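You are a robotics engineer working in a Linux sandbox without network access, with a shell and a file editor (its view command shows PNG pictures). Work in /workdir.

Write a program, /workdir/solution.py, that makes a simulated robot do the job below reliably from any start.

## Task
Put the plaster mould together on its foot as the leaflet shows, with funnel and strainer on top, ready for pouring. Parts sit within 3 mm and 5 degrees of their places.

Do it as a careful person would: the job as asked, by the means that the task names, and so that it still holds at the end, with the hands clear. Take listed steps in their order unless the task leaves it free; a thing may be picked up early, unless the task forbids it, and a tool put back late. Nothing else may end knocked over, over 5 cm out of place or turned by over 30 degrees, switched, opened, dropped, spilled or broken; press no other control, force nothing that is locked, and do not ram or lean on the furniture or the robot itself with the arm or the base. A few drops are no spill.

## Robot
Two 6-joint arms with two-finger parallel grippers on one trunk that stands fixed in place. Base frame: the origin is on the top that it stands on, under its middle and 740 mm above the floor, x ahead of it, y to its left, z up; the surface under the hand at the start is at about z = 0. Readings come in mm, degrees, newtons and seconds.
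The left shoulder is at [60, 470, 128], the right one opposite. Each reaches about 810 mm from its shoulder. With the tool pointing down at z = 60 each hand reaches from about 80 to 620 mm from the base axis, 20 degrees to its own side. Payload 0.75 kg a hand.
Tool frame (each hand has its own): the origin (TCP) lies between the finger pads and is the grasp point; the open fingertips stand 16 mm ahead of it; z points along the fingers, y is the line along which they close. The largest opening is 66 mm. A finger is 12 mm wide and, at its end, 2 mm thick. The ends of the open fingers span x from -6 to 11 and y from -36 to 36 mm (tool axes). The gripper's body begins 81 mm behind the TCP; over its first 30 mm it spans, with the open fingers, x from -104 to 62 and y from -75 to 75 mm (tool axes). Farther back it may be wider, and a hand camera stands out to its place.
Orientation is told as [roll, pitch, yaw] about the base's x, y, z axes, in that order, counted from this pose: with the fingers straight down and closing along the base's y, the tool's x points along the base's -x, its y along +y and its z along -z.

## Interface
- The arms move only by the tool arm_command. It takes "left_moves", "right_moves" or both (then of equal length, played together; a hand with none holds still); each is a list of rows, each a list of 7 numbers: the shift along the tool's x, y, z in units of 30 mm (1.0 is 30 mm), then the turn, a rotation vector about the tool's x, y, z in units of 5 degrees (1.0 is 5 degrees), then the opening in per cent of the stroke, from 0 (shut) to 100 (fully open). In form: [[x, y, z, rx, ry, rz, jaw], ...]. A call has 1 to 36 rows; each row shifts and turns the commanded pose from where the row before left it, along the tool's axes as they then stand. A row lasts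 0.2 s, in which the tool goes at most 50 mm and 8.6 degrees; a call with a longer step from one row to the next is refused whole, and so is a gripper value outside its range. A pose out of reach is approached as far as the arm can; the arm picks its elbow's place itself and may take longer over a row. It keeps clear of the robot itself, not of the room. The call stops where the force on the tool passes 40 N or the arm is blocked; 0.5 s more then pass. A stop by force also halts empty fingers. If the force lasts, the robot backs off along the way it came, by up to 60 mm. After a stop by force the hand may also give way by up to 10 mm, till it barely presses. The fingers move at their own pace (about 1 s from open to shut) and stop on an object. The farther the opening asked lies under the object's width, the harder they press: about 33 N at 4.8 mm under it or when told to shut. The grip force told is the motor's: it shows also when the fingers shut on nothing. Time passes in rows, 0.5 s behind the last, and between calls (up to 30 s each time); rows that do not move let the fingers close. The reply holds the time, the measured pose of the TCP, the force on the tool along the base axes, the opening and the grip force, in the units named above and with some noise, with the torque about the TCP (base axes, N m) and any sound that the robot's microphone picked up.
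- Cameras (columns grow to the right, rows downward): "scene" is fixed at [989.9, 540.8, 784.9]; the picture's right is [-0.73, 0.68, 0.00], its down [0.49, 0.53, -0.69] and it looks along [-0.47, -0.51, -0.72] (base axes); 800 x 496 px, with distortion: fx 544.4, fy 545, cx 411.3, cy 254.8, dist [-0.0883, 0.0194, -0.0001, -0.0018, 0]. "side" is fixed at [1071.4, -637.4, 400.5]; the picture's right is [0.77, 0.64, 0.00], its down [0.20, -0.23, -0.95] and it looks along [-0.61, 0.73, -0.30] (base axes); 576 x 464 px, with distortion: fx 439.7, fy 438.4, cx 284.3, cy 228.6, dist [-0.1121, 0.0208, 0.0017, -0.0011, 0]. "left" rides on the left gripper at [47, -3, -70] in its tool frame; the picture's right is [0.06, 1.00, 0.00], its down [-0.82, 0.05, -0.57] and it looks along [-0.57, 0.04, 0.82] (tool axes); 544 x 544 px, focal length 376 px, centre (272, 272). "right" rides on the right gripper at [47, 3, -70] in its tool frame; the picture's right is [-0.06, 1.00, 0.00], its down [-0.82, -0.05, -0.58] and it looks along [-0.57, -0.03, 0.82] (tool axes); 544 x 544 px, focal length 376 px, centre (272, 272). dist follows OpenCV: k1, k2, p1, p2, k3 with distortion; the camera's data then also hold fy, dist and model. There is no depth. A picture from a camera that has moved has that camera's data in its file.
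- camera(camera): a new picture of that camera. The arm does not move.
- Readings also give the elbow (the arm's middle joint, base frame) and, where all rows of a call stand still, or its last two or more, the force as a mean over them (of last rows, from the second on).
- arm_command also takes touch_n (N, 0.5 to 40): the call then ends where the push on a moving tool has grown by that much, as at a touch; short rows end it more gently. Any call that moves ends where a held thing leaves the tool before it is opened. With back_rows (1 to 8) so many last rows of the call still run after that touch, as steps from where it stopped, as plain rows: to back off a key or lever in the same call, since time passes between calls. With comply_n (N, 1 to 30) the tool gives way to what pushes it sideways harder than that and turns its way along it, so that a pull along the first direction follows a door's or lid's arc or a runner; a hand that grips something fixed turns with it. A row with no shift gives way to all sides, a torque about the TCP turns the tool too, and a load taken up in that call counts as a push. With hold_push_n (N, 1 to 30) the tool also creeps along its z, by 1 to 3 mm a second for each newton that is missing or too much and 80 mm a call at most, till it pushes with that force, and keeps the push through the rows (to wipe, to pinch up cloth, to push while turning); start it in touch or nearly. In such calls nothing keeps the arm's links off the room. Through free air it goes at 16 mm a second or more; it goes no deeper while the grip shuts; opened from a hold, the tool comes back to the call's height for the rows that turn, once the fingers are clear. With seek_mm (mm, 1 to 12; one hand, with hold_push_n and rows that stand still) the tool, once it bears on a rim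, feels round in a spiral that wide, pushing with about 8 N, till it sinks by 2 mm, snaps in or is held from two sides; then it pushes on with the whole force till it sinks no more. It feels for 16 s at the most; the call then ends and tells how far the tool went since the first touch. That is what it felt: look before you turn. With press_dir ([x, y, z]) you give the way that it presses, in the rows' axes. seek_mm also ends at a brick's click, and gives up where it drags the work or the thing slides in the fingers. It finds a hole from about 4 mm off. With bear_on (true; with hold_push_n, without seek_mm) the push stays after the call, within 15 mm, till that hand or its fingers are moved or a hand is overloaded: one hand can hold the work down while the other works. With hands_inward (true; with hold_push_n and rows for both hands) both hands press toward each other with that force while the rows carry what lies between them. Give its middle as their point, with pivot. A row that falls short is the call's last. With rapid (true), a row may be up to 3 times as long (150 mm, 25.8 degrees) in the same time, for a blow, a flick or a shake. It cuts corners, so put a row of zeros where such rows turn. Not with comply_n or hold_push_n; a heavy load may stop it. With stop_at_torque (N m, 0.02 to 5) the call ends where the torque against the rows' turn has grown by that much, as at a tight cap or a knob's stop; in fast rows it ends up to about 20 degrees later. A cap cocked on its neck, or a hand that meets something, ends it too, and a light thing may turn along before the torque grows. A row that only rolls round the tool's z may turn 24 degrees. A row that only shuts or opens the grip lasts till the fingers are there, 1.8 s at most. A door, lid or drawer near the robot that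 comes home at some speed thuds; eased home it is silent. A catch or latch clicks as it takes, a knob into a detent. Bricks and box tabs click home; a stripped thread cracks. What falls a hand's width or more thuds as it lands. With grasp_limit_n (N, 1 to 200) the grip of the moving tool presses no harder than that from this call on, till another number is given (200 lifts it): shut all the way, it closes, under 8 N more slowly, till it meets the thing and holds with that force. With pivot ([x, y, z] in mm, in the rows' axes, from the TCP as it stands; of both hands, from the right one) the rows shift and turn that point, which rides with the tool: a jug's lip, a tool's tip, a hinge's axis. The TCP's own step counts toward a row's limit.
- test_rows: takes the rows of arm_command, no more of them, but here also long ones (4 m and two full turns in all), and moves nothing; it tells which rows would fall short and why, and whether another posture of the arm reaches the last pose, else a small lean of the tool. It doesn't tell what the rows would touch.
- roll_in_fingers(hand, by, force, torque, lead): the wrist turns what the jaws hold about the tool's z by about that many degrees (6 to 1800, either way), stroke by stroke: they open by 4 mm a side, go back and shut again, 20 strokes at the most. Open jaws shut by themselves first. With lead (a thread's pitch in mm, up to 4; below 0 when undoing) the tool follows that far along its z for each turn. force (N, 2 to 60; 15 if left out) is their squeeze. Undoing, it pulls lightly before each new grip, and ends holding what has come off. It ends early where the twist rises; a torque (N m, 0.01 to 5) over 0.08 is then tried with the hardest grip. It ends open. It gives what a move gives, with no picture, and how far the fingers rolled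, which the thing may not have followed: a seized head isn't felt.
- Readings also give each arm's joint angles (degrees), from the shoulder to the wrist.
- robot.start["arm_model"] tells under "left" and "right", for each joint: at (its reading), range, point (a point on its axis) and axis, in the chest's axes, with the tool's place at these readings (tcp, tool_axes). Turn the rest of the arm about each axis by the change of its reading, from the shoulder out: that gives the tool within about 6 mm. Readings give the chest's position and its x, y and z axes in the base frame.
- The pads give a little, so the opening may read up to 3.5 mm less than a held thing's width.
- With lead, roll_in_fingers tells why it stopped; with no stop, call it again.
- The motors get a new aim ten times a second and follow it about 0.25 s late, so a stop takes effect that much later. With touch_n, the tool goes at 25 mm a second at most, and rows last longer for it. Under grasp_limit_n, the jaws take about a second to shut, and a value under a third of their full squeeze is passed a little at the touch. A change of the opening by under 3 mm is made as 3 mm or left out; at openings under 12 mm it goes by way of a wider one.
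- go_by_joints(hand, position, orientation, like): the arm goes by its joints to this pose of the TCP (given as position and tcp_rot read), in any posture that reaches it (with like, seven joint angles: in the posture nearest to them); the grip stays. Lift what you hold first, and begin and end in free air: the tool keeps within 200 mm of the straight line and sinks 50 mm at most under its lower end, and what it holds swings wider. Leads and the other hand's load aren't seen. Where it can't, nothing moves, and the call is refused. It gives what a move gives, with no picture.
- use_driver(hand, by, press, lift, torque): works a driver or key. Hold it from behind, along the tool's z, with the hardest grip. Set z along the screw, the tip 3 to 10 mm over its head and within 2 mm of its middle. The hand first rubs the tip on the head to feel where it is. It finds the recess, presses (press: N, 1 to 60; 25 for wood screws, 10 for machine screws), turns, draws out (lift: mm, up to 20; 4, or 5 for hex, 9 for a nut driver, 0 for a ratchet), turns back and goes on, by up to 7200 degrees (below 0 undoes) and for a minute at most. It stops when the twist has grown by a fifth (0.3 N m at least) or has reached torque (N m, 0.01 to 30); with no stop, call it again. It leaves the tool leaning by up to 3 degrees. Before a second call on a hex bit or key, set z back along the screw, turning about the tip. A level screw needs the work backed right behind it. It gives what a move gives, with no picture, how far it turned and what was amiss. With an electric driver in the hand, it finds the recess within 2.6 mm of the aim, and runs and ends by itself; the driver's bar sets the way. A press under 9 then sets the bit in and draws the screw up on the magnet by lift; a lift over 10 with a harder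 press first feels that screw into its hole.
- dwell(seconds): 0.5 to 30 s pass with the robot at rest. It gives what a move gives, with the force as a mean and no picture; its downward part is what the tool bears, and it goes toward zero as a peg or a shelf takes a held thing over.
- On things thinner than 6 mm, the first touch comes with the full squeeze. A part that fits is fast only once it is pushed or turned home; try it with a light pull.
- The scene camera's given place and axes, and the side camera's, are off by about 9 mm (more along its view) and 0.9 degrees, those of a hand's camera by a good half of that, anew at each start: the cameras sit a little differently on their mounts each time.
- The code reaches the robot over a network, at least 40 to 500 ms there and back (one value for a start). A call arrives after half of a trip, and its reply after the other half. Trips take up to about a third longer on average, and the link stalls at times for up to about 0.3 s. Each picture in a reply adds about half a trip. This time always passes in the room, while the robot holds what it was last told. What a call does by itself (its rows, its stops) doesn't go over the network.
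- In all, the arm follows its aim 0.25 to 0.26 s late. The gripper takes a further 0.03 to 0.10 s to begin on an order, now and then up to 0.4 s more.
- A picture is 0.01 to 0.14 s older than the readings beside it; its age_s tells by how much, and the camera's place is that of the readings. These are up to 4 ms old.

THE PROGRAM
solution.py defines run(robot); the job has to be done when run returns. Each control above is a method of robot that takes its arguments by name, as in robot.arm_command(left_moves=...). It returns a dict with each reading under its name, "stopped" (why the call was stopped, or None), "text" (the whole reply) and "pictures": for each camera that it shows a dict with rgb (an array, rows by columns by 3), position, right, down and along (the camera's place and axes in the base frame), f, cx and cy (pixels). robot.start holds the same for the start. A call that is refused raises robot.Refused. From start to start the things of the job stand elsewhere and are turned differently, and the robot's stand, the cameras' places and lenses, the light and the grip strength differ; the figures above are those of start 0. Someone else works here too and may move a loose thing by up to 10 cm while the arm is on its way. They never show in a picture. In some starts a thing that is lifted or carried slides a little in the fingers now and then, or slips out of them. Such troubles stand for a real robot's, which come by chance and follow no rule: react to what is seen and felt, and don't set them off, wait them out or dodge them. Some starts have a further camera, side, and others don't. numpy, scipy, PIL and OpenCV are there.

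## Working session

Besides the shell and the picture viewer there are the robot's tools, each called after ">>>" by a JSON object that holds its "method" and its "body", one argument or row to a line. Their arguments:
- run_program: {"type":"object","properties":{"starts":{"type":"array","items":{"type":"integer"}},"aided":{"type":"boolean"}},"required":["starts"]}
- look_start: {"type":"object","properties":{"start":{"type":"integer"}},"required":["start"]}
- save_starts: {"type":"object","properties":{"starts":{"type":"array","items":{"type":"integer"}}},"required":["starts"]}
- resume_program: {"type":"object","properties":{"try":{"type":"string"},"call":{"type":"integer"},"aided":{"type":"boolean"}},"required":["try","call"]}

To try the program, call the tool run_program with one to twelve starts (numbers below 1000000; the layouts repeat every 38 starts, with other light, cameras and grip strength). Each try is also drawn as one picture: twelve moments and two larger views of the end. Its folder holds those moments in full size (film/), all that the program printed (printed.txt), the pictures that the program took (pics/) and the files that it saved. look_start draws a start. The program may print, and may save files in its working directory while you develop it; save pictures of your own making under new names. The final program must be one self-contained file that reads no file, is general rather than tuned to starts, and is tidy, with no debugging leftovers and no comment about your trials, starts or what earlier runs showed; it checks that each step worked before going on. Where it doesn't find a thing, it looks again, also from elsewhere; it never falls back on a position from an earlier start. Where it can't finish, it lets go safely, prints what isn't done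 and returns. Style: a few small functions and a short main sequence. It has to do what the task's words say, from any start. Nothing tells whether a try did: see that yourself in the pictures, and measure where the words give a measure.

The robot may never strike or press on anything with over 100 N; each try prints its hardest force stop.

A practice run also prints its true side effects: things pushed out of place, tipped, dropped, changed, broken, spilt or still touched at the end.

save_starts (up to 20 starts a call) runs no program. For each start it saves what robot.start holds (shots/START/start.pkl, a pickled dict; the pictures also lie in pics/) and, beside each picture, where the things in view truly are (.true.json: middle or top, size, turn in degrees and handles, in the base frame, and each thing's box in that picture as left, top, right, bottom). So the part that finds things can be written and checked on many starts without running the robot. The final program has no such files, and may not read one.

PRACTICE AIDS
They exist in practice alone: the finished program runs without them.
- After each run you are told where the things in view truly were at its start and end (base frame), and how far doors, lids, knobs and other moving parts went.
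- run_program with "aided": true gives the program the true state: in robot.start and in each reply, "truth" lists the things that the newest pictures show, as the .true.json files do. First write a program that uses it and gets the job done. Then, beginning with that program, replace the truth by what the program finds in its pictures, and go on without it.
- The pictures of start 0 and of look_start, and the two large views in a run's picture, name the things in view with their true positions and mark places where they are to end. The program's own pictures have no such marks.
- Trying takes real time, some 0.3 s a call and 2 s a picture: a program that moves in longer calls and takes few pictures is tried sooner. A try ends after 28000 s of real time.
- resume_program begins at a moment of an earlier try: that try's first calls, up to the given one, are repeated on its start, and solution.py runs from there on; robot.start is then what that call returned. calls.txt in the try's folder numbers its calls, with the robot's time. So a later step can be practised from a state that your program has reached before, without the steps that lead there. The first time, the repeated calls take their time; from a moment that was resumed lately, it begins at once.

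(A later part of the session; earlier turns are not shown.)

```bash
cd /workdir; cat src/70_skills.py src/90_main.py
```

```text
# ---------------------------------------------------------------- taking and placing

def holds(hand):
    return hand.width > 0.5 * hand.grip.width


def check_hold(hand):
    if not holds(hand):
        raise Trouble(f"the {hand.load.shape.name} is not in the fingers")


def close_in(bench, hand, thing, grip):
    """Brings the open fingers round a thing, under the hand's own camera."""
    hand.opening = FULL_OPENING
    travel(bench, hand, thing.pose @ grip.pose @ shift(z=-STAND_OFF))
    for reach, stage in ((25, grip.lead_in), (8, grip.pose), (3, grip.pose), (3, grip.pose)):
        if not sight(bench, hand.view(), thing, reach):
            bench.forget(thing)
            raise Trouble(f"the {thing.shape.name} is not where it was")
        if norm((thing.pose @ grip.pose - hand.pose)[:3, 3]) < 2:
            break
        hand.opening = grip.opening if stage is grip.pose else FULL_OPENING
        hand.settle(thing.pose @ stage)


def take(bench, hand, thing, grip):
    """Grips a thing and lifts it, or takes it over from the other hand."""
    close_in(bench, hand, thing, grip)
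    grasp = inv(thing.pose) @ hand.pose @ inv(grip.pose) @ grip.held
    hand.set_opening(0)
    hand.load, hand.grip, hand.grasp = thing, grip, grasp
    check_hold(hand)
    if hand.other.load is thing:
        let_go(hand.other)
    else:
        hand.slide(shift(z=LIFT if grip.held is grip.pose else 3 * LIFT) @ hand.pose)
    check_hold(hand)
    see_hold(bench, hand, hand.view(), *((5, 4) if grip.held is grip.pose else (15, 12)))


def let_go(hand):
    hand.set_opening(min(hand.width + 14, FULL_OPENING))
    hand.load = None
    hand.slide(hand.pose @ shift(z=-STAND_OFF), pace=8)


def set_down(bench, hand, path):
    """Stands the load on the table, lowering it till the arm no longer follows."""
    travel(bench, hand, path[0] @ hand.grasp)
    check_hold(hand)
    see_hold(bench, hand, hand.view(), 8)
    hand.settle(shift(z=11) @ path[-1] @ hand.grasp, 2)
    for height in range(3, -22, -4):
        tool = shift(z=height) @ path[-1] @ hand.grasp
        hand.slide(tool, pace=3, free=False)
        if hand.pose[2, 3] > tool[2, 3] + 5:
            break
    let_go(hand)


def swivel(bench, thing, route):
    """Turns a lying wall on the table, with two fingertips pressed lightly on its back."""
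    hand, press = route.hand, shift(z=-24)
    close_in(bench, hand, thing, route.grip)
    motion = step_between(*route.path, route.path[0][:3, 3])
    start = thing.pose @ route.grip.pose
    hand.slide(press @ start, pace=3, free=False)
    hand.follow(hand.joints(press @ spread(start, nudged(start, motion, thing.pose[:3, 3]), 30)), free=False)
    hand.slide(hand.pose @ shift(z=-STAND_OFF))
    bench.forget(thing)


def miss(thing, goal):
    """How far a part is from the goal, in the goal's axes: mm at its middle, then degrees."""
    step = step_between(np.eye(4), inv(goal) @ thing.pose, thing.shape.middle)
    if not thing.shape.spin:
        step[3:] = np.degrees(np.cross(UP, (inv(goal) @ thing.pose)[:3, 2]))
    return step


def steer(bench, hand, goal, within):
    """Brings the load to a pose in free air, under the other hand's camera."""
    for attempt in range(7):
        hand.settle(goal @ hand.grasp)
        check_hold(hand)
        watch(bench, hand, 6)
        if norm(miss(hand.load, goal) * [1, 1, 0.3, 0.7, 0.7, 0.6]) < within + 0.15 * attempt:
            return
    raise Trouble(f"the {hand.load.shape.name} cannot be brought over its seat")


def lower_in(bench, hand, seat, depth):
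    """Lowers the load into its seat, which holds it once it is within depth of the bottom. Where it
    comes down off centre, it is raised a little and centred anew."""
    push = 1.0
    for attempt in range(5):
        hand.slide(shift(z=-push) @ seat @ hand.grasp, pace=3, free=False)
        check_hold(hand)
        watch(bench, hand, 6)
        off = miss(hand.load, seat)
        centred = norm(off[:2]) < 1.6 + 0.3 * attempt and norm(off[3:]) < 2.5 + 0.5 * attempt
        if centred and off[2] < (2.5 if attempt < 3 else depth):
            return
        if centred:
            push += min(off[2], 4)
        else:
            steer(bench, hand, shift(z=off[2] + 4) @ seat, 1.4)
    raise Trouble(f"the {hand.load.shape.name} does not go into its seat")


def fit_in(bench, hand, path, step):
    """Brings the load along the path into its seat while the other hand watches, and lets go."""
    thing, seat = hand.load, path[-1]
    tools = [pose @ hand.grasp for pose in (path[-2], path[0], seat)] + [seat @ hand.grasp @ shift(z=-STAND_OFF)]
    if norm(miss(thing, seat)[:2]) < 10 and norm(miss(thing, seat)[3:]) < 25:
        path = [thing.pose, *path[-2:]]
    else:
        travel(bench, hand, path[0] @ hand.grasp)
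    hand.other.opening = FULL_OPENING
    travel(bench, hand.other, *viewpoints(bench, hand.other, Thing(thing.shape, path[-2]), tools))
    locate(bench, hand.other, 25)
    check_hold(hand)
    watch(bench, hand, 20)
    for pose in path[1:-1]:
        steer(bench, hand, pose, 1.4 if pose is path[-2] else 2.6)
    lower_in(bench, hand, seat, step.depth)
    thing.step = step
    bench.built.append(thing)
    let_go(hand)
    thing.pose = shift(z=seat[2, 3] - thing.pose[2, 3]) @ thing.pose


def back_off(bench, hand):
    """Frees a hand from where trouble left it. A load is lifted, or forgotten if it is gone."""
    hand.set_opening(hand.opening)
    if hand.load and not holds(hand):
        thing, hand.load = hand.load, None
        bench.forget(thing)
    if hand.load:
        if hand.pose[2, 3] < 240:
            hand.slide(shift(z=LIFT) @ hand.pose, free=False)
        see_hold(bench, hand, hand.view(), 10)
    elif hand.opening < FULL_OPENING or clearance(hand, hand.posture[None], hand.width, bench.obstacles(hand))[0] < 12:
        let_go(hand)
        hand.opening = FULL_OPENING


# ---------------------------------------------------------------- the job

Step = namedtuple("Step", "shape azimuth height depth entries")
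SIDEWAYS = [[(48, 34 * side, 28), (14, 3 * side, 20), (0.8, 0, 18)] for side in (-1, 0, 1)]
STEPS = [Step(WALL, 120, 20, 6, SIDEWAYS),
         Step(WALL, 240, 20, 6, SIDEWAYS),
         Step(WALL, 0, 20, 6, SIDEWAYS),
         Step(HOOP, 90, 86.2, 16, [[(0, 0, 52), (0, 0, 32)]]),
         Step(COLLAR, 0, 103.5, 3.5, [[(0, 0, 34), (0, 0, 14)]]),
         Step(FUNNEL, 0, 114, 12, [[(0, 0, 46), (0, 0, 28)]]),
         Step(STRAINER, 90, 166.5, 7, [[(0, 0, 38), (0, 0, 19)]])]
MOST_TROUBLES = 30


def steps_left(bench):
    return [step for step in STEPS if all(thing.step is not step for thing in bench.built)]


def places(bench, step):
    """The poses that the leaflet allows the part of a step."""
    return [bench.foot.pose @ shift(z=step.height) @ turn("z", step.azimuth + spin)
            for spin in range(0, 360, step.shape.spin or 15)]


def place_of(bench, thing):
    return min(places(bench, thing.step), key=lambda place: norm(place - thing.pose)) if thing.step else thing.pose


def paths_to(bench, step):
    """The ways into the seat of a step. A wall follows the walls already there, with a little room."""
    turns = [miss(thing, place_of(bench, thing))[5] for thing in bench.built if thing.shape is step.shape]
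    give = turn("z", np.clip(sum(turns) / max(len(turns), 1), -2, 2)) @ shift(0.4 * (step.shape is WALL))
    return [[place @ give @ shift(*offset) for offset in [*entry, (0, 0, 0)]]
            for place in places(bench, step) for entry in step.entries]


def first_route(bench, step, paths):
    """The part to use for a step, and its route."""
    held = [hand.load for hand in bench.hands if hand.load]
    if not held:
        survey(bench, step.shape)
    spare = held or [thing for thing in bench.loose if thing.shape is step.shape]
    for thing in sorted(spare, key=lambda thing: norm(thing.pivot - apply(paths[0][-1], step.shape.middle))):
        route = plan(bench, thing, paths)
        if route.hand:
            return thing, route
    for thing in spare:
        bench.forget(thing)
    raise Trouble(f"no grip takes the {step.shape.name} to its place")


def install(bench, step):
    """Takes a part, changes grips as often as its route asks, and puts it into its seat."""
    paths = paths_to(bench, step)
    thing, route = first_route(bench, step, paths)
    for _ in range(10):
        hand, handing_over = route.hand, False
        if not hand:
            break
        if route.kind == "swivel":
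            swivel(bench, thing, route)
            thing, route = first_route(bench, step, paths)
            continue
        if hand.load is not thing:
            take(bench, hand, thing, route.grip)
        elif route.kind == "table":
            set_down(bench, hand, route.path)
        elif route.kind == "air":
            travel(bench, hand, route.path[-1] @ hand.grasp)
            check_hold(hand)
            handing_over = True
        else:
            return fit_in(bench, hand, route.path, step)
        route = plan(bench, thing, paths, handing_over=handing_over)
    raise Trouble(f"no grip takes the {step.shape.name} to its place")


def misplaced(bench):
    """The built parts that are out of their places, by a view from each hand."""
    views, parts = [locate(bench, hand, 8) for hand in bench.hands], bench.built[1:]
    for thing in parts:
        thing.doubt = doubt(2, 2, 2, 2, 2, 2)
    priors = [view.pose for view in views] + [place_of(bench, thing) for thing in parts]
    adjust(views, bench.built, (9, 7, 5, 4, 3, 2, 2), views + parts, priors, others=bench.things)
    offs = [miss(thing, place_of(bench, thing)) for thing in parts]
    return [thing for thing, off in zip(parts, offs)
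            if thing.seen > 60 and (thing.score < 0.42 or norm(off[:3]) > 2.6 or norm(off[3:]) > 4)]


def inspect(bench):
    """Checks the mould, looking again from elsewhere in case of doubt. A part that is out of its
    place counts as loose again, unless others hold it."""
    doubtful = misplaced(bench)
    for hand in bench.hands if doubtful else ():
        hand.opening = FULL_OPENING
        travel(bench, hand, *viewpoints(bench, hand, doubtful[-1], [hand.other.pose]))
    wrong = misplaced(bench) if doubtful else []
    free = [thing for thing in wrong if thing.shape in (bench.built[-1].shape, HOOP)]
    for thing in free:
        bench.built.remove(thing)
        if not any(sight(bench, hand.last_view, thing, 20, 10) for hand in bench.hands):
            bench.forget(thing)
    if free:
        raise Trouble(f"the {free[0].shape.name} is not in its place")
    return wrong


def attempt(bench, action, *arguments):
    """Does something that the job can go on without."""
    try:
        action(bench, *arguments)
    except (Trouble, bench.robot.Refused) as trouble:
        print("Trouble:", trouble)


def put_aside(bench):
    for hand in bench.hands:
        if hand.load:
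            route = plan(bench, hand.load, paths_to(bench, steps_left(bench)[0]), ("table", "aside"))
            if route.hand:
                set_down(bench, hand, route.path)


def recover(bench, trouble):
    bench.setbacks += 1
    for hand in bench.hands:
        attempt(bench, back_off, hand)
    if isinstance(trouble, MouldAstray):
        find_mould(bench)
    if bench.setbacks % 4 == 0:
        put_aside(bench)


def assemble(bench):
    """Does the steps that are left. Gives the parts that are out of place and cannot be got at."""
    if not bench.built:
        find_foot(bench)
    wrong = inspect(bench) if not steps_left(bench) else []
    while steps_left(bench):
        install(bench, steps_left(bench)[0])
        wrong, bench.setbacks = inspect(bench), 0
    return wrong


def withdraw(bench):
    """Puts down what is still held and takes both hands clear."""
    attempt(bench, put_aside)
    for hand in 2 * bench.hands:
        attempt(bench, travel, hand, home(hand))


def run(robot):
    bench, troubles, wrong = Bench(robot), [], []
    while len(troubles) < MOST_TROUBLES and sum(isinstance(trouble, NotFound) for trouble in troubles) < 2:
        try:
            if troubles:
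                recover(bench, troubles[-1])
            wrong = assemble(bench)
            break
        except (Trouble, robot.Refused) as trouble:
            print("Trouble:", trouble)
            troubles.append(trouble)
    withdraw(bench)
    undone = [step.shape.name for step in steps_left(bench)] + [thing.shape.name for thing in wrong]
    print("Not in place: " + ", ".join(undone) if undone else "The mould is ready for pouring.")
```

```bash
cd /workdir; cat src/40_arm.py src/50_room.py
```

```text
# ---------------------------------------------------------------- the arms

UPPER_ARM, FOREARM, HAND_LENGTH, ELBOW_BEND = 305.94, 300.0, 199.8, 11.31
JOINT_RANGE = np.array([[-100, -75, 36, -165, 12, -168], [100, 66, 160, 165, 121, 168]])
FRICTION_LEAD = np.array([[-0.12, -1.3, -0.25, -0.2, -0.4, -0.05], [0.15, 0.35, 0.35, 0.05, -0.1, 0.1]])
MOST_TRIM = np.array([0.35, 1.2, 1.0, 0.8, 0.8, 0.8])
ARM_DOUBT = doubt(0.8, 0.8, 0.8, 3, 3, 2, 8, 8, 4)
MOUNT_DOUBT = doubt(1.2, 1.2, 1.2, 0.3, 0.3, 0.3)
CAMERA_MOUNTS = {"left": make_pose(rotation((-28.09, -26.45, 83.63)), (47.22, -2.81, -69.89)),
                 "right": make_pose(rotation((-26.89, -28.54, 90.22)), (47.47, 2.78, -69.43))}
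FULL_OPENING = 66.0
AS_READ = np.zeros(9)


class Trouble(Exception):
    """A step did not work."""


def euler(order, angles):
    turns = Rotation.from_euler(order, angles.reshape(-1, len(order)), degrees=True)
    return turns.as_matrix().reshape(*angles.shape[:-1], 3, 3)


def spread(start, end, count):
    """So many poses along the straight way from start to end, slow at both ends."""
    step = step_between(start, end, start[:3, 3])
    return np.array([nudged(start, share * step, start[:3, 3]) for share in eased(count)])


def eased(count):
    return np.sin(np.linspace(0, np.pi / 2, count + 1)[1:]) ** 2


class Hand:
    """One arm with its gripper and camera. Poses are true ones: the readings, corrected by the
    arm's error (six joint offsets and a shift of its base), which is learnt from the pictures."""

    def __init__(self, robot, side):
        self.robot, self.side, self.reading = robot, side, robot.start
        self.shoulder = np.add(robot.start["arm_model"][side]["point"][1], robot.start["chest position"])
        self.aim, self.trim, self.error, self.doubt = self.read_pose, np.zeros(6), AS_READ, ARM_DOUBT
        self.opening, self.load, self.grip, self.grasp = FULL_OPENING, None, None, None
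        self.last_view, self.other = View(robot.start["pictures"][side]), None
        self.mount = fit_mount(self.last_view, CAMERA_MOUNTS[side], self.width)[0]

    @property
    def width(self):
        return self.reading[self.side + "_width"]

    @property
    def read_pose(self):
        axes = euler("xyz", np.array(self.reading[self.side + "_tcp_rot"])) * [-1, 1, -1]
        return make_pose(axes, self.reading[self.side + "_position"])

    @property
    def posture(self):
        return self.joints(self.read_pose, AS_READ)

    @property
    def pose(self):
        return self.links(self.posture)[1]

    def joints(self, poses, error=None):
        """The joint readings for tool poses; those of a stretched arm where they are out of reach."""
        error = self.error if error is None else error
        x, y, z = np.moveaxis(poses[..., :3, 3] - HAND_LENGTH * poses[..., :3, 2] - self.shoulder - error[6:], -1, 0)
        swivel, slant = np.arctan2(y, x), np.arctan2(np.hypot(x, y), z)
        reach = np.sqrt(x * x + y * y + z * z).clip(10, UPPER_ARM + FOREARM - 2)
        upper = slant - np.arccos((UPPER_ARM ** 2 + reach ** 2 - FOREARM ** 2) / (2 * UPPER_ARM * reach))
        fore = slant + np.arccos((FOREARM ** 2 + reach ** 2 - UPPER_ARM ** 2) / (2 * FOREARM * reach))
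        x, y, z = np.moveaxis(poses[..., :3, :3], (-2, -1), (0, 1))
        x, y = x * np.cos(swivel) + y * np.sin(swivel), y * np.cos(swivel) - x * np.sin(swivel)
        x, z = x * np.cos(fore) - z * np.sin(fore), z * np.cos(fore) + x * np.sin(fore)
        angles = [swivel, upper, fore - upper, np.arctan2(y[2], x[2]), np.arccos(z[2].clip(-1, 1)), np.arctan2(z[1], -z[0])]
        return np.degrees(np.stack(angles, -1)) + [0, -ELBOW_BEND, ELBOW_BEND, 0, 0, 0] - error[:6]

    def links(self, joints, error=None):
        """The elbow's places and the tool's poses for joint readings."""
        error = self.error if error is None else error
        joints = joints + error[:6] + [0, ELBOW_BEND, -ELBOW_BEND, 0, 0, 0]
        upper = euler("ZY", joints[..., :2])
        fore, elbow = upper @ euler("Y", joints[..., 2:3]), self.shoulder + error[6:] + UPPER_ARM * upper[..., 2]
        poses = np.zeros((*joints.shape[:-1], 4, 4)) + np.eye(4)
        poses[..., :3, :3] = fore @ euler("ZYZ", joints[..., 3:])
        poses[..., :3, 3] = elbow + FOREARM * fore[..., 2] + HAND_LENGTH * poses[..., :3, 2]
        return elbow, poses

    def send(self, aims):
        """Commands these poses, one a row."""
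        steps = inv(np.array([self.aim, *aims[:-1]])) @ aims
        jaw = 100 * min(self.opening, FULL_OPENING) / FULL_OPENING
        rows = [[*(step[:3, 3] / 30).tolist(), *(rotation_vector(step) / 5).tolist(), float(jaw)] for step in steps]
        for first in range(0, len(rows), 36):
            self.reading = self.robot.arm_command(**{self.side + "_moves": rows[first:first + 36]})
            self.aim = self.read_pose if self.reading["stopped"] else aims[first:first + 36][-1]
            if self.load:
                self.load.pose = self.pose @ inv(self.grasp)
            if self.reading["stopped"]:
                raise Trouble(self.reading["stopped"].split(";")[0])

    def follow(self, path, free=True):
        """Goes through these postures, each command leading by what friction would hold back.
        What a move in free air falls short by is trimmed out of the next one."""
        side, aims = np.full(6, 0.5), []
        for before, joints in zip([self.posture, *path], path):
            side = np.clip(side + (joints - before) / 0.2, 0, 1)
            aims.append(joints + self.trim + FRICTION_LEAD[0] * (1 - side) + FRICTION_LEAD[1] * side)
        self.send(self.links(np.array(aims), AS_READ)[1])
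        if free and norm((self.links(path[-1])[1] - self.pose)[:3, 3]) > 35:
            self.aim = self.read_pose
            raise Trouble(f"the {self.side} arm falls short")
        self.trim = np.clip(self.trim + 0.4 * free * (path[-1] - self.posture).clip(-1, 1), -MOST_TRIM, MOST_TRIM)

    def swing(self, corners):
        """Goes by its joints through these postures."""
        path = [self.posture]
        for corner in corners:
            poses = self.links(np.linspace(path[-1], corner, 11))[1]
            steps = np.array([step_between(a, b, a[:3, 3]) for a, b in zip(poses, poses[1:])])
            count = int(10 * max(norm(steps[:, :3], axis=1).max() / 20, norm(steps[:, 3:], axis=1).max() / 4.5)) + 3
            path += list(path[-1] + (corner - path[-1]) * eased(count)[:, None])
        self.follow(np.array(path[1:]))

    def slide(self, goal, pace=10.0, free=True):
        """Goes straight to the goal, by about pace mm a row."""
        step = step_between(self.pose, goal, self.pose[:3, 3])
        count = int(max(norm(step[:3]) / pace, norm(step[3:]) / 3)) + 3
        self.follow(self.joints(spread(self.pose, goal, count)), free)

    def settle(self, goal, within=1.4):
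        """Goes to a goal in free air, and again if it fell short."""
        for _ in range(3):
            self.slide(goal)
            if norm((goal - self.pose)[:3, 3] * [1, 1, 0.45]) < within:
                break

    def set_opening(self, opening):
        self.opening = opening
        self.send(np.array([self.aim] * 7))

    def view(self):
        """A new picture, with the place of its camera as far as the arm's error is known."""
        view = View(self.robot.camera(camera=self.side)["pictures"][self.side])
        posture = self.joints(view.pose @ inv(CAMERA_MOUNTS[self.side]), AS_READ)
        view.pose = view.expected = self.links(posture)[1] @ self.mount
        view.slope = 10 * np.array([step_between(view.pose, self.links(posture, self.error + step)[1] @ self.mount, view.pivot)
                                    for step in np.eye(9) / 10]).T
        view.doubt = view.slope @ self.doubt @ view.slope.T + MOUNT_DOUBT
        view.blockers = [Thing(Gripper(self.width, 1.5), inv(self.mount)),
                         Thing(Gripper(self.other.width, 3), inv(view.pose) @ self.other.pose)]
        self.last_view = view
        return view

    def learn(self, view):
        """Corrects the arm's error by a view that was fitted to things of known pose."""
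        gain = self.doubt @ view.slope.T @ inv(view.doubt)
        self.error = self.error + gain @ step_between(view.expected, view.pose, view.expected[:3, 3])
        self.doubt = self.doubt - gain @ (view.doubt - view.doubt_left[:6, :6]) @ gain.T + 0.004 * ARM_DOUBT


# ---------------------------------------------------------------- keeping clear

HAND_BOXES = np.array([[(-104, -75, -135), (62, 75, -81)], [(30, -22, -95), (66, 22, -56)]], float)
HAND_CORNERS = np.array([np.where([k & 1, k & 2, k & 4], high, low) for low, high in HAND_BOXES for k in range(8)])


class Bench:
    """The two hands, the parts found so far, and those of them that are built into the mould."""

    def __init__(self, robot):
        self.robot, self.hands = robot, [Hand(robot, "left"), Hand(robot, "right")]
        self.hands[0].other, self.hands[1].other = self.hands[::-1]
        self.things, self.built, self.spots, self.boards, self.middle, self.lost = [], [], set(), set(), 0.0, None
        self.setbacks, self.chance = 0, np.random.default_rng(0)

    @property
    def foot(self):
        return self.built[0]

    @property
    def loose(self):
        return [thing for thing in self.things if thing not in self.built + [hand.load for hand in self.hands]]

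    def forget(self, thing):
        """Drops a part that is no longer where it was thought to be, unless a hand has it."""
        if thing in self.loose:
            self.things.remove(thing)
            self.lost = thing.pivot

    def whims(self, count):
        """Small random costs, which grow with the setbacks, so that what failed is done another way."""
        return self.chance.random(count) * min(1.5, 0.4 * self.setbacks)

    def obstacles(self, hand, skip=()):
        """Points to keep clear of, each followed by the room to leave round it: the leaflet, the
        parts and, if a hand is given, the other arm."""
        groups = [roomy([(LEAFLET_FRONT - 0.52 * z, self.middle + y, z) for z in range(0, 271, 30)
                         for y in np.linspace(-LEAFLET_HALF_WIDTH, LEAFLET_HALF_WIDTH, 15)], 0)]
        groups += [roomy(apply(thing.pose, thing.shape.sparse), 0) for thing in self.things
                   if thing not in skip and not (hand and thing is hand.load)]
        return np.vstack(groups + ([arm_points(hand.other, hand.other.pose)] if hand else []))


def roomy(points, room):
    return np.insert(np.array(points, float), 3, room, axis=1)


def arm_points(hand, pose):
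    body = [(x, y, z) for x in np.linspace(-104, 62, 5) for y in np.linspace(-75, 75, 5) for z in (-81, -135)]
    body += [(x, y, z) for x in (-25, 25) for y in (-45, 45) for z in (-45, -190)] + [(55, 0, -56)]
    forearm = np.linspace(hand.links(hand.joints(pose))[0], apply(pose, (0, 0, -HAND_LENGTH)), 8)
    return np.vstack([roomy(apply(pose, body), 12), roomy(apply(pose, fingertips(hand.width)), 0), roomy(forearm, 60)])


def fingertips(opening):
    return np.array([(x, side * (opening / 2 + 2), 16) for x in (-1.4, 8.6) for side in (-1, 1)])


def box_gap(points, low, high):
    return np.maximum(low - points, points - high).max(-1)


def rod_gap(points, starts, ends):
    ways, offsets = (ends - starts)[:, None], points - starts[:, None]
    share = np.clip((offsets * ways).sum(-1) / (ways ** 2).sum(-1), 0, 1)
    return norm(offsets - share[..., None] * ways, axis=-1)


def clearance(hand, joints, opening, obstacles):
    """For each posture, how far the arm, its gripper and its load stay from obstacles and boards."""
    elbows, poses = hand.links(joints)
    wrists, points = poses[:, :3, 3] - HAND_LENGTH * poses[:, :3, 2], obstacles[:, :3]
    local = (points - poses[:, None, :3, 3]) @ poses[:, :3, :3]
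    x, back, out = local[..., 0], 16 - local[..., 2], abs(local[..., 1]) - np.reshape(opening, (-1, 1)) / 2
    gaps = [np.max([-back, back - 100, -out, out - 2 - 0.45 * back, -1.4 - 0.36 * back - x, x - 8.6 - 0.25 * back], 0),
            box_gap(local, (-45, -45, -230), (45, 45, -81)), rod_gap(points, elbows, wrists) - 45]
    gaps += [box_gap(local, *box) for box in HAND_BOXES]
    if hand.load:
        hull = hand.load.shape.hull
        gaps.append(box_gap(apply(hand.grasp, local), hull.min(0), hull.max(0)))
    lowest = np.minimum((poses[:, 2, :3] @ HAND_CORNERS.T).min(1) + poses[:, 2, 3], wrists[:, 2] - 45)
    return np.minimum((np.min(gaps, 0) - obstacles[:, 3]).min(1), lowest - BOARD_TOP + 4)


def joint_margin(joints):
    return np.minimum(joints - JOINT_RANGE[0], JOINT_RANGE[1] - joints).min(-1)


def way_clearance(hand, corners, obstacles):
    """How far a way through these postures stays from everything, with more room asked in its middle."""
    counts = [int(abs(b - a).dot([1, 1, 0.8, 0.4, 0.4, 0.25]) / 3) + 2 for a, b in zip(corners, corners[1:])]
    joints = np.vstack([np.linspace(a, b, n) for a, b, n in zip(corners, corners[1:], counts)])
    gaps, poses = clearance(hand, joints, max(hand.width, 1), obstacles), hand.links(joints)[1]
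    low = apply(inv(hand.grasp), hand.load.shape.sparse) if hand.load else fingertips(hand.width)
    gaps = np.minimum(gaps, (poses[:, 2, :3] @ low.T).min(1) + poses[:, 2, 3] - BOARD_TOP + 4)
    from_ends = [gaps[end] - 3 + 0.12 * norm(poses[:, :3, 3] - poses[end, :3, 3], axis=1) for end in (0, -1)]
    return (gaps - np.minimum(np.minimum(*from_ends), 16)).min()


def ways(start, end, chance):
    """Ways from one posture to another, the plain ones first: straight, lifted, or roundabout."""
    lifts = [rise * np.array([0, -1 - fold, 2 * fold, 0, -fold, 0]) for rise in (4, 8, 13, 19, 27) for fold in (0, 0.8)]
    yield [start, end]
    for up in lifts:
        yield from ([start, start + up, end + up, end], [start, start + up, end], [start, end + up, end])
    for k in range(120):
        up = lifts[k % len(lifts)]
        yield [start, start + up, (start + end) / 2 + 1.5 * up + chance.normal(0, [18, 14, 14, 20, 20, 20]), end + up, end]


def travel(bench, hand, *goals):
    """Takes the hand to the first of the goals that a clear way leads to. The other hand makes
    room if it is in the way."""
    other = hand.other
    for last_chance in (bool(other.load) or np.allclose(goals[0], home(hand)), True):
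        obstacles = bench.obstacles(hand)
        for end in hand.joints(np.array(goals)):
            if clearance(hand, end[None], hand.width, arm_points(other, other.pose))[0] > (3 if last_chance else 10):
                for corners in ways(hand.posture, end, bench.chance):
                    if joint_margin(np.array(corners[1:])).min() > -5 and way_clearance(hand, corners, obstacles) >= 0:
                        return hand.swing(corners[1:])
        if last_chance:
            raise Trouble(f"no clear way for the {hand.side} arm")
        travel(bench, other, home(other))


def looking(hand, eye, target, roll=0, top=UP):
    """The tool pose with the camera at the eye and aimed at the target."""
    along = unit(np.subtract(target, eye))
    right = unit(np.cross(along, top))
    return make_pose(np.column_stack([right, np.cross(along, right), along]), eye) @ turn("z", roll) @ inv(hand.mount)


def overhead(hand, x, y):
    """The pose nearest to a place from which the camera looks down on it."""
    for back in range(0, 200, 25):
        eye = np.array([x - back, y + back * np.sign(hand.shoulder[1] - y), 410])
        for roll in (0, 15, -15, 30, -30):
            pose = looking(hand, eye, (x + 30, y, 0), roll, top=(1, 0, 0))
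            if joint_margin(hand.joints(pose)) > 3:
                return pose
    raise Trouble(f"the {hand.side} hand cannot look there")


def home(hand):
    return overhead(hand, 400, 0.8 * hand.shoulder[1])


def viewpoints(bench, hand, thing, tools):
    """The poses from which the hand's camera best sees a thing and the mould, while the other
    hand is at any of the tool poses."""
    centre = (thing.pivot + [*bench.foot.pivot[:2], thing.pivot[2] / 2]) / 2
    eyes = [apply(shift(*centre) @ turn("z", azimuth) @ turn("y", -rise), (distance, 0, 0))
            for azimuth in range(0, 360, 15) for rise, distance in ((22, 215), (35, 215), (48, 230), (30, 270))]
    poses = np.array([[looking(hand, eye, centre, roll) for roll in range(0, 360, 45)] for eye in eyes])
    joints = hand.joints(poses)
    obstacles = np.vstack([bench.obstacles(hand), roomy(apply(thing.pose, thing.shape.sparse), 25)]
                          + [arm_points(hand.other, tool) for tool in tools])
    ease = np.minimum(joint_margin(joints), 15) - 0.03 * abs(joints - hand.posture)[..., 3:].sum(-1)
    reachable = joint_margin(joints) > 3
    reachable[reachable] = clearance(hand, joints[reachable], FULL_OPENING, obstacles) > 20
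    ease[~reachable] = -np.inf
    view, options = copy.copy(hand.last_view), []
    for row in np.flatnonzero(reachable.any(1)):
        pose = poses[row, ease[row].argmax()]
        view.pose = pose @ hand.mount
        view.blockers = [Thing(Gripper(FULL_OPENING, 2), inv(hand.mount)), Thing(Gripper(35, 3), inv(view.pose) @ tools[0])]
        seen = [len(visible_edges(view, t, [thing, *bench.built], every=4)) for t in (thing, bench.foot)]
        merit = seen[0] * seen[1] ** 0.3 * (60 + ease[row].max()) / norm(eyes[row] - centre)
        options.append((merit / (1 + bench.whims(1)[0]), pose))
    if not options:
        raise Trouble(f"the {hand.side} hand has nowhere to look from")
    return [pose for _, pose in sorted(options, key=lambda option: -option[0])[:8]]
```

```bash
cd /workdir; cat src/60_look.py dev/dbg.py; cat show.sh sum.sh; ls runs | tail -12
```

```text
# ---------------------------------------------------------------- looking

PARTS = {FOOT: 1, WALL: 3, HOOP: 1, COLLAR: 1, FUNNEL: 1, STRAINER: 1}


class MouldAstray(Trouble):
    """The mould does not show where it should."""


class NotFound(Trouble):
    """A search of the whole table was in vain."""


def lacking(things):
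    return [shape for shape, count in PARTS.items() if sum(thing.shape is shape for thing in things) < count]


def standing(thing):
    """Where a thing that stands on either end is bound to be: level, on the table or a board."""
    axis = thing.pose[:3, 2] * np.sign(thing.pose[2, 2])
    level = nudged(thing.pose, np.r_[0, 0, 0, np.degrees(np.cross(axis, UP))], thing.pivot)
    return shift(z=(0 if thing.shape is FOOT else 7) - apply(level, thing.shape.hull)[:, 2].min()) @ level


def level_by(hand, view, found):
    """Learns the hand's error from those of the things found that stand upright."""
    level = [thing for thing in found if thing.shape not in (HOOP, STRAINER) and abs(thing.pose[2, 2]) > 0.99]
    if level:
        for thing in found:
            thing.doubt = doubt(30, 30, 1 if thing.shape is FOOT else 4, 0.3, 0.3, 8) if thing in level else loose(thing.shape, 30)
        priors = [view.pose] + [standing(thing) if thing in level else thing.pose for thing in found]
        view.doubt_left = adjust([view], found, (3, 3, 2, 2), [view, *found], priors)
        hand.learn(view)


def survey_view(bench, hand):
    """Finds anew all loose parts that the hand has in plain view."""
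    view = hand.view()
    placed = bench.built and view.shows(view.project(bench.foot.pivot), 60) and take_bearings(bench, hand, view, 45)
    mark_colours(view, bench.middle)
    known = [thing for thing in bench.things if thing not in bench.loose]
    found = find_parts(view, lacking(known), known)
    if not placed:
        level_by(hand, view, found)
    bench.things = known + [old for old in bench.loose if not in_plain_view(view, old)
                            and all(norm(old.pivot - new.pivot) > 30 for new in found)]
    for thing in sorted(found, key=lambda thing: thing.score):
        if thing.shape not in lacking(bench.things):
            alike = [old for old in bench.loose if old.shape is thing.shape]
            bench.things.remove(min(alike, key=lambda old: norm(old.pivot - thing.pivot) + 1000 * (old in found)))
        bench.things.append(thing)
    bench.spots |= bare_spots(view)
    bench.boards = board_spots(view, bench.boards)


def look_down(bench, hand, x, y):
    hand.opening = FULL_OPENING
    travel(bench, hand, *(overhead(hand, x + dx, y + dy) for dx, dy in ((0, 0), (-40, 0), (0, 50), (0, -50))))
    survey_view(bench, hand)


def find_foot(bench):
    """Finds the foot, by which both hands take their bearings from then on."""
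    for x, y in [(x, y) for x in (400, 330, 480) for y in (-20, 60, -120, 160)]:
        hand = bench.hands[y < 0]
        look_down(bench, hand, x, y)
        bench.things = [thing for thing in bench.things if thing.shape is FOOT]
        if bench.things:
            bench.built = list(bench.things)
            bench.foot.pose, bench.middle = shift(*bench.foot.pose[:2, 3]), bench.foot.pose[1, 3]
            locate(bench, hand, 12)
            look_down(bench, hand.other, 400, bench.middle + 0.1 * hand.other.shoulder[1])
            return
    raise NotFound("the foot is not to be found")


def find_mould(bench):
    """Looks for the mould from above, in case it has been moved."""
    hand = min(bench.hands, key=lambda hand: (bool(hand.load), norm(hand.shoulder - bench.foot.pivot)))
    x, y = bench.foot.pivot[:2]
    travel(bench, hand.other, home(hand.other))
    travel(bench, hand, *(overhead(hand, x - 70, y + share * hand.shoulder[1]) for share in (0.05, 0.15, 0.3)))
    view = hand.view()
    view.doubt = doubt(60, 60, 4, 0.3, 0.3, 0.3)
    if track(view, bench.built, view, 115, bench.things) < 0.4:
        raise MouldAstray("the mould is not to be found")
    for thing in bench.built:
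        thing.pose = shift(*(view.expected - view.pose)[:2, 3]) @ thing.pose


def survey(bench, wanted):
    """Looks down from place after place, the nearest to a lost part first, while parts are missing.
    Only for the wanted shape does it search the whole table."""
    stations = [(400, bench.middle + y) for y in (290, -290, 420, -420, 150, -150)]
    if bench.lost is not None:
        stations = [bench.lost[:2] + offset for offset in ((-50, 0), (30, 0), (-110, 0), (-30, 110), (-30, -110))] + stations
    stations += [(x, y) for x in (330, 480) for y in (-500, -360, -220, -80, 80, 220, 360, 500)]
    for count, (x, y) in enumerate(stations):
        at_hand = any(thing.shape is wanted for thing in bench.loose)
        if not lacking(bench.things) or at_hand and count >= 4:
            bench.lost = None
            return
        look_down(bench, bench.hands[int(y < 0)], x, y)
    raise NotFound(f"no {wanted.name} is to be found")


def sight(bench, view, thing, reach, lean=None):
    """Finds a thing anew in a view, up to reach mm from where it is thought to be."""
    before = thing.pose
    thing.doubt = loose(thing.shape, reach) if lean is None else doubt(reach, reach, reach, lean, lean, lean)
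    if track(view, [thing], thing, reach, bench.things) < 0.45:
        thing.pose = before
        return False
    return True


def take_bearings(bench, hand, view, reach):
    """Places a view by the mould in it, and learns the hand's error from that. Tells whether it did."""
    if track(view, bench.built, view, reach, bench.things) < 0.35:
        view.pose = view.expected
        return False
    hand.learn(view)
    return True


def locate(bench, hand, reach):
    """A view from the hand, placed by the mould in it."""
    view = hand.view()
    if not take_bearings(bench, hand, view, reach):
        raise MouldAstray("the mould is not where it was")
    return view


def see_hold(bench, hand, view, reach, lean=4):
    """Corrects how the load sits in the hand by a view of it. Tells whether it was seen."""
    seen = sight(bench, view, hand.load, reach, lean) or sight(bench, view, hand.load, 30, 10)
    hand.grasp = inv(hand.load.pose) @ hand.pose
    return seen


def watch(bench, hand, reach):
    """Lets the other hand see where the hand's load truly is."""
    if not see_hold(bench, hand, locate(bench, hand.other, 3), reach, 3):
        raise Trouble(f"the {hand.load.shape.name} is not seen in the hand")




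# ================= development hooks (not part of the final program)
import pickle, time, traceback, os
np.set_printoptions(suppress=True, precision=1, linewidth=220)
DBG = dict(n=0, truth=[], bench=None, log=[])
_SH={'mould foot':(FOOT,(0,0,15),0),'mould wall':(WALL,(12.6,25.2,45),60),'mould hoop':(HOOP,(0,0,9),0),'pouring collar':(COLLAR,(0,0,15.25),0),'slip funnel':(FUNNEL,(0,0,32),0),'slip strainer':(STRAINER,(26,0,10.5),0)}
def _now(): return max(h.reading['time'] for h in DBG['bench'].hands) if DBG['bench'] else 0
_F=open('dbg.txt','w')
def _say(*a): print('%5.0f'%_now(), *a, file=_F, flush=True)
def _p(T): return '%s yaw %.1f tilt %.1f'%(T[:3,3], bearing(T[:,0]), tilt_of(T))
def _shot(view, things, tag):
    k=1.5; im=cv2.resize(view.rgb,None,fx=k,fy=k,interpolation=cv2.INTER_CUBIC)
    for t in things:
        for q in view.project(apply(t.pose,visible_edges(view,t,DBG['bench'].things)[:,:3]))*k+0.25:
            cv2.circle(im,tuple(np.round(q*16).astype(int).tolist()),12,(0,255,0),-1,cv2.LINE_AA,4)
    cv2.imwrite('d%03d_%s.jpg'%(view.number,tag),im[...,::-1],[1,88])
def _hook(name, after=None, before=None, owner=None):
    old = getattr(owner,name) if owner else globals()[name]
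    def new(*a, **k):
        if before: before(*a, **k)
        r = old(*a, **k)
        if after: after(r, *a, **k)
        return r
    setattr(owner,name,new) if owner else globals().__setitem__(name,new)
class _Spy:
    def __init__(s, robot): s._r=robot; s.start=robot.start; s.Refused=robot.Refused; s.calls=0
    def __getattr__(s, name):
        def call(**k):
            r=getattr(s._r,name)(**k); s.calls+=1; DBG['calls']=s.calls
            if 'truth' in r: DBG['truth']=r['truth']
            if r.get('stopped'): _say('STOPPED',name,r['stopped'])
            for l in r.get('text','').split('\n'):
                if 'sound' in l or 'heard' in l: _say('SOUND',l)
            if name=='camera': DBG['pic']=r['pictures'][k['camera']]
            return r
        return call
def _view(v,hand):
    DBG['n']+=1; v.number=DBG['n']
    DBG['log'].append(dict(n=v.number,call=DBG['calls'],side=hand.side,pose=v.pose,posture=hand.posture,error=hand.error,mount=hand.mount,doubt=v.doubt,truth=DBG['truth'],meta={k:x for k,x in DBG['pic'].items() if k!='rgb'},
        blockers=[(b.shape.width,b.shape.margin,b.pose) for b in v.blockers],things=[(t.shape.name,t.pose,t in DBG['bench'].built,t is hand.load,t is hand.other.load) for t in DBG['bench'].things]))
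def _truth(thing):
    c=[t for t in DBG['truth'] if t['name'] in _SH and _SH[t['name']][0] is thing.shape]
    if not c: return ''
    sh,mid,y=_SH[c[0]['name']]; p=apply(thing.pose@turn('z',-y),mid); t=min(c,key=lambda t:norm(t['centre']-p))
    f=[t for t in DBG['truth'] if t['name']=='mould foot']; b=DBG['bench'].built
    o=np.subtract(f[0]['centre'],b[0].pivot) if f and b else 0
    return 'est-true %s yaw %.1f truetilt %s'%(p+o-t['centre'], wrap(bearing(thing.pose[:,0])-y-t['yaw'],sh.spin) if sh.spin else 0, t['tilt'])
_hook('__init__',lambda r,b,robot: DBG.update(bench=b),owner=Bench)
_hook('view',_view,owner=Hand)
_hook('survey_view',lambda v,b,h:(_shot(h.last_view,b.things,'survey'),_say('survey',h.last_view.number,h.side,h.error,[t.shape.name for t in b.things])))
_hook('survey',lambda r,b,*a,**k:DBG['n']>DBG['n0'] and [_say('   ',t.shape.name,_p(t.pose),'%.2f'%t.score,_truth(t)) for t in b.things if t not in b.built[1:]],lambda *a,**k:DBG.update(n0=DBG['n']))
def _sight(r,b,v,t,reach,*a,**k):
    _shot(v,[t],'sight'); _say(' sight',v.number,t.shape.name,'%.2f'%t.score,'moved',step_between(DBG['was'],t.pose,t.pivot),_truth(t))
_hook('sight',_sight,lambda b,v,t,*a,**k: DBG.update(was=t.pose))
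def _locate(v,b,h,reach,*a,**k):
    if reach>8: _shot(v,b.built,'locate'); _say(' locate',v.number,h.side,h.error,[round(t.score,2) for t in b.built])
_hook('locate',_locate)
_hook('swivel',lambda r,b,t,ro:_say('SWIVEL',step_between(*ro.path,t.pivot)))
_hook('plan',lambda r,b,t,*a,**k:_say('PLAN none',t.shape.name,_p(t.pose)) if not r.hand else _say('PLAN',t.shape.name,r.kind,r.hand.side,'cost %.2f'%r.cost,'grip','az %.0f'%bearing(r.grip.pose[:3,3]),'lean %.0f'%(180-tilt_of(r.grip.pose)),'goal',_p(r.path[-1]),'call',DBG.get('calls')))
_hook('set_opening',lambda r,h,o:_say(' jaw',h.side,'%.0f'%o,'->',h.width),owner=Hand)
_hook('watch',lambda r,b,h,*a,**k:_say('   at',(inv(b.built[0].pose)@h.load.pose)[:3,3],'yaw %.1f tilt %.1f'%(bearing(h.load.pose[:,0]),tilt_of(h.load.pose)),'w',h.width,'trim',h.trim))
_hook('misplaced',lambda r,b,*a,**k:[_shot(h.last_view,b.built,'measure') for h in b.hands]+[_say('  built',t.shape.name,_p(inv(b.built[0].pose)@t.pose),'%.2f'%t.score,t.seen,_truth(t),'WRONG'*(t in r)) for t in b.built[1:]])
_hook('__init__',lambda r,e,*a:_say('TROUBLE',*a,'call',DBG.get('calls')),owner=Trouble)
def _follow(r,h,path,**k):
    q=np.array(h.reading[h.side+'_joint angles']); e=h.pose[:3,3]-h.links(path[-1])[1][:3,3]
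    DBG['moves'].append(dict(call=DBG['calls'],side=h.side,path=path,q0=DBG['q0'],got=h.joints(h.pose),q=q,aim=h.aim,read=h.read_pose,trim=h.trim,error=h.error,F=h.reading[h.side+'_contact_force'],load=h.load and h.load.shape.name))
    if DBG.get('verbose'): _say('      mv',DBG['calls'],h.side[0],len(path),'dq',path[-1]-DBG['q0'],'miss q',h.joints(h.pose)-path[-1],'xyz',e,'q',path[-1])
DBG['moves']=[]; DBG['verbose']=0
_hook('follow',lambda r,h,p,*a,**k:_follow(r,h,p),lambda h,*a,**k: DBG.update(q0=h.joints(h.pose)),owner=Hand)
_run=run
def run(robot):
    t0=time.process_time()
    try: _run(_Spy(robot))
    except Exception: _say(traceback.format_exc()); print(traceback.format_exc()[-400:])
    pickle.dump(DBG['log'],open('log.pkl','wb')); pickle.dump(DBG['moves'],open('moves.pkl','wb')); _say('END cpu %.0f'%(time.process_time()-t0),'views',DBG['n'])
#!/bin/bash
# show.sh run [from to] : compact debug log
awk -v a=${2:-0} -v b=${3:-99999} '$1+0>=a && $1+0<=b' runs/$1/dbg.txt | grep -v "${4:-XXXX}" | sed 's/  */ /g; s/\[ /[/g' | cut -c1-150 | awk '{k=$0; sub(/^ *[0-9]+ /,"",k); if(k!=p) print; p=k}'
#!/bin/bash
# sum.sh RUNPREFIX : troubles and end state per start
for d in runs/$1_start*; do echo "== $d $(tail -1 $d/dbg.txt | sed 's/  */ /g') | $(tail -1 $d/printed.txt | cut -c1-80)"; grep "TROUBLE\|SOUND\|Error" $d/dbg.txt | sed 's/  */ /g; s/TROUBLE //' | cut -c1-110 | head -${2:-8}; done
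019_start16
019_start19
019_start2
019_start34
019_start4
019_start5
020_start11
020_start16
020_start18
020_start19
020_start6
020_start7
```

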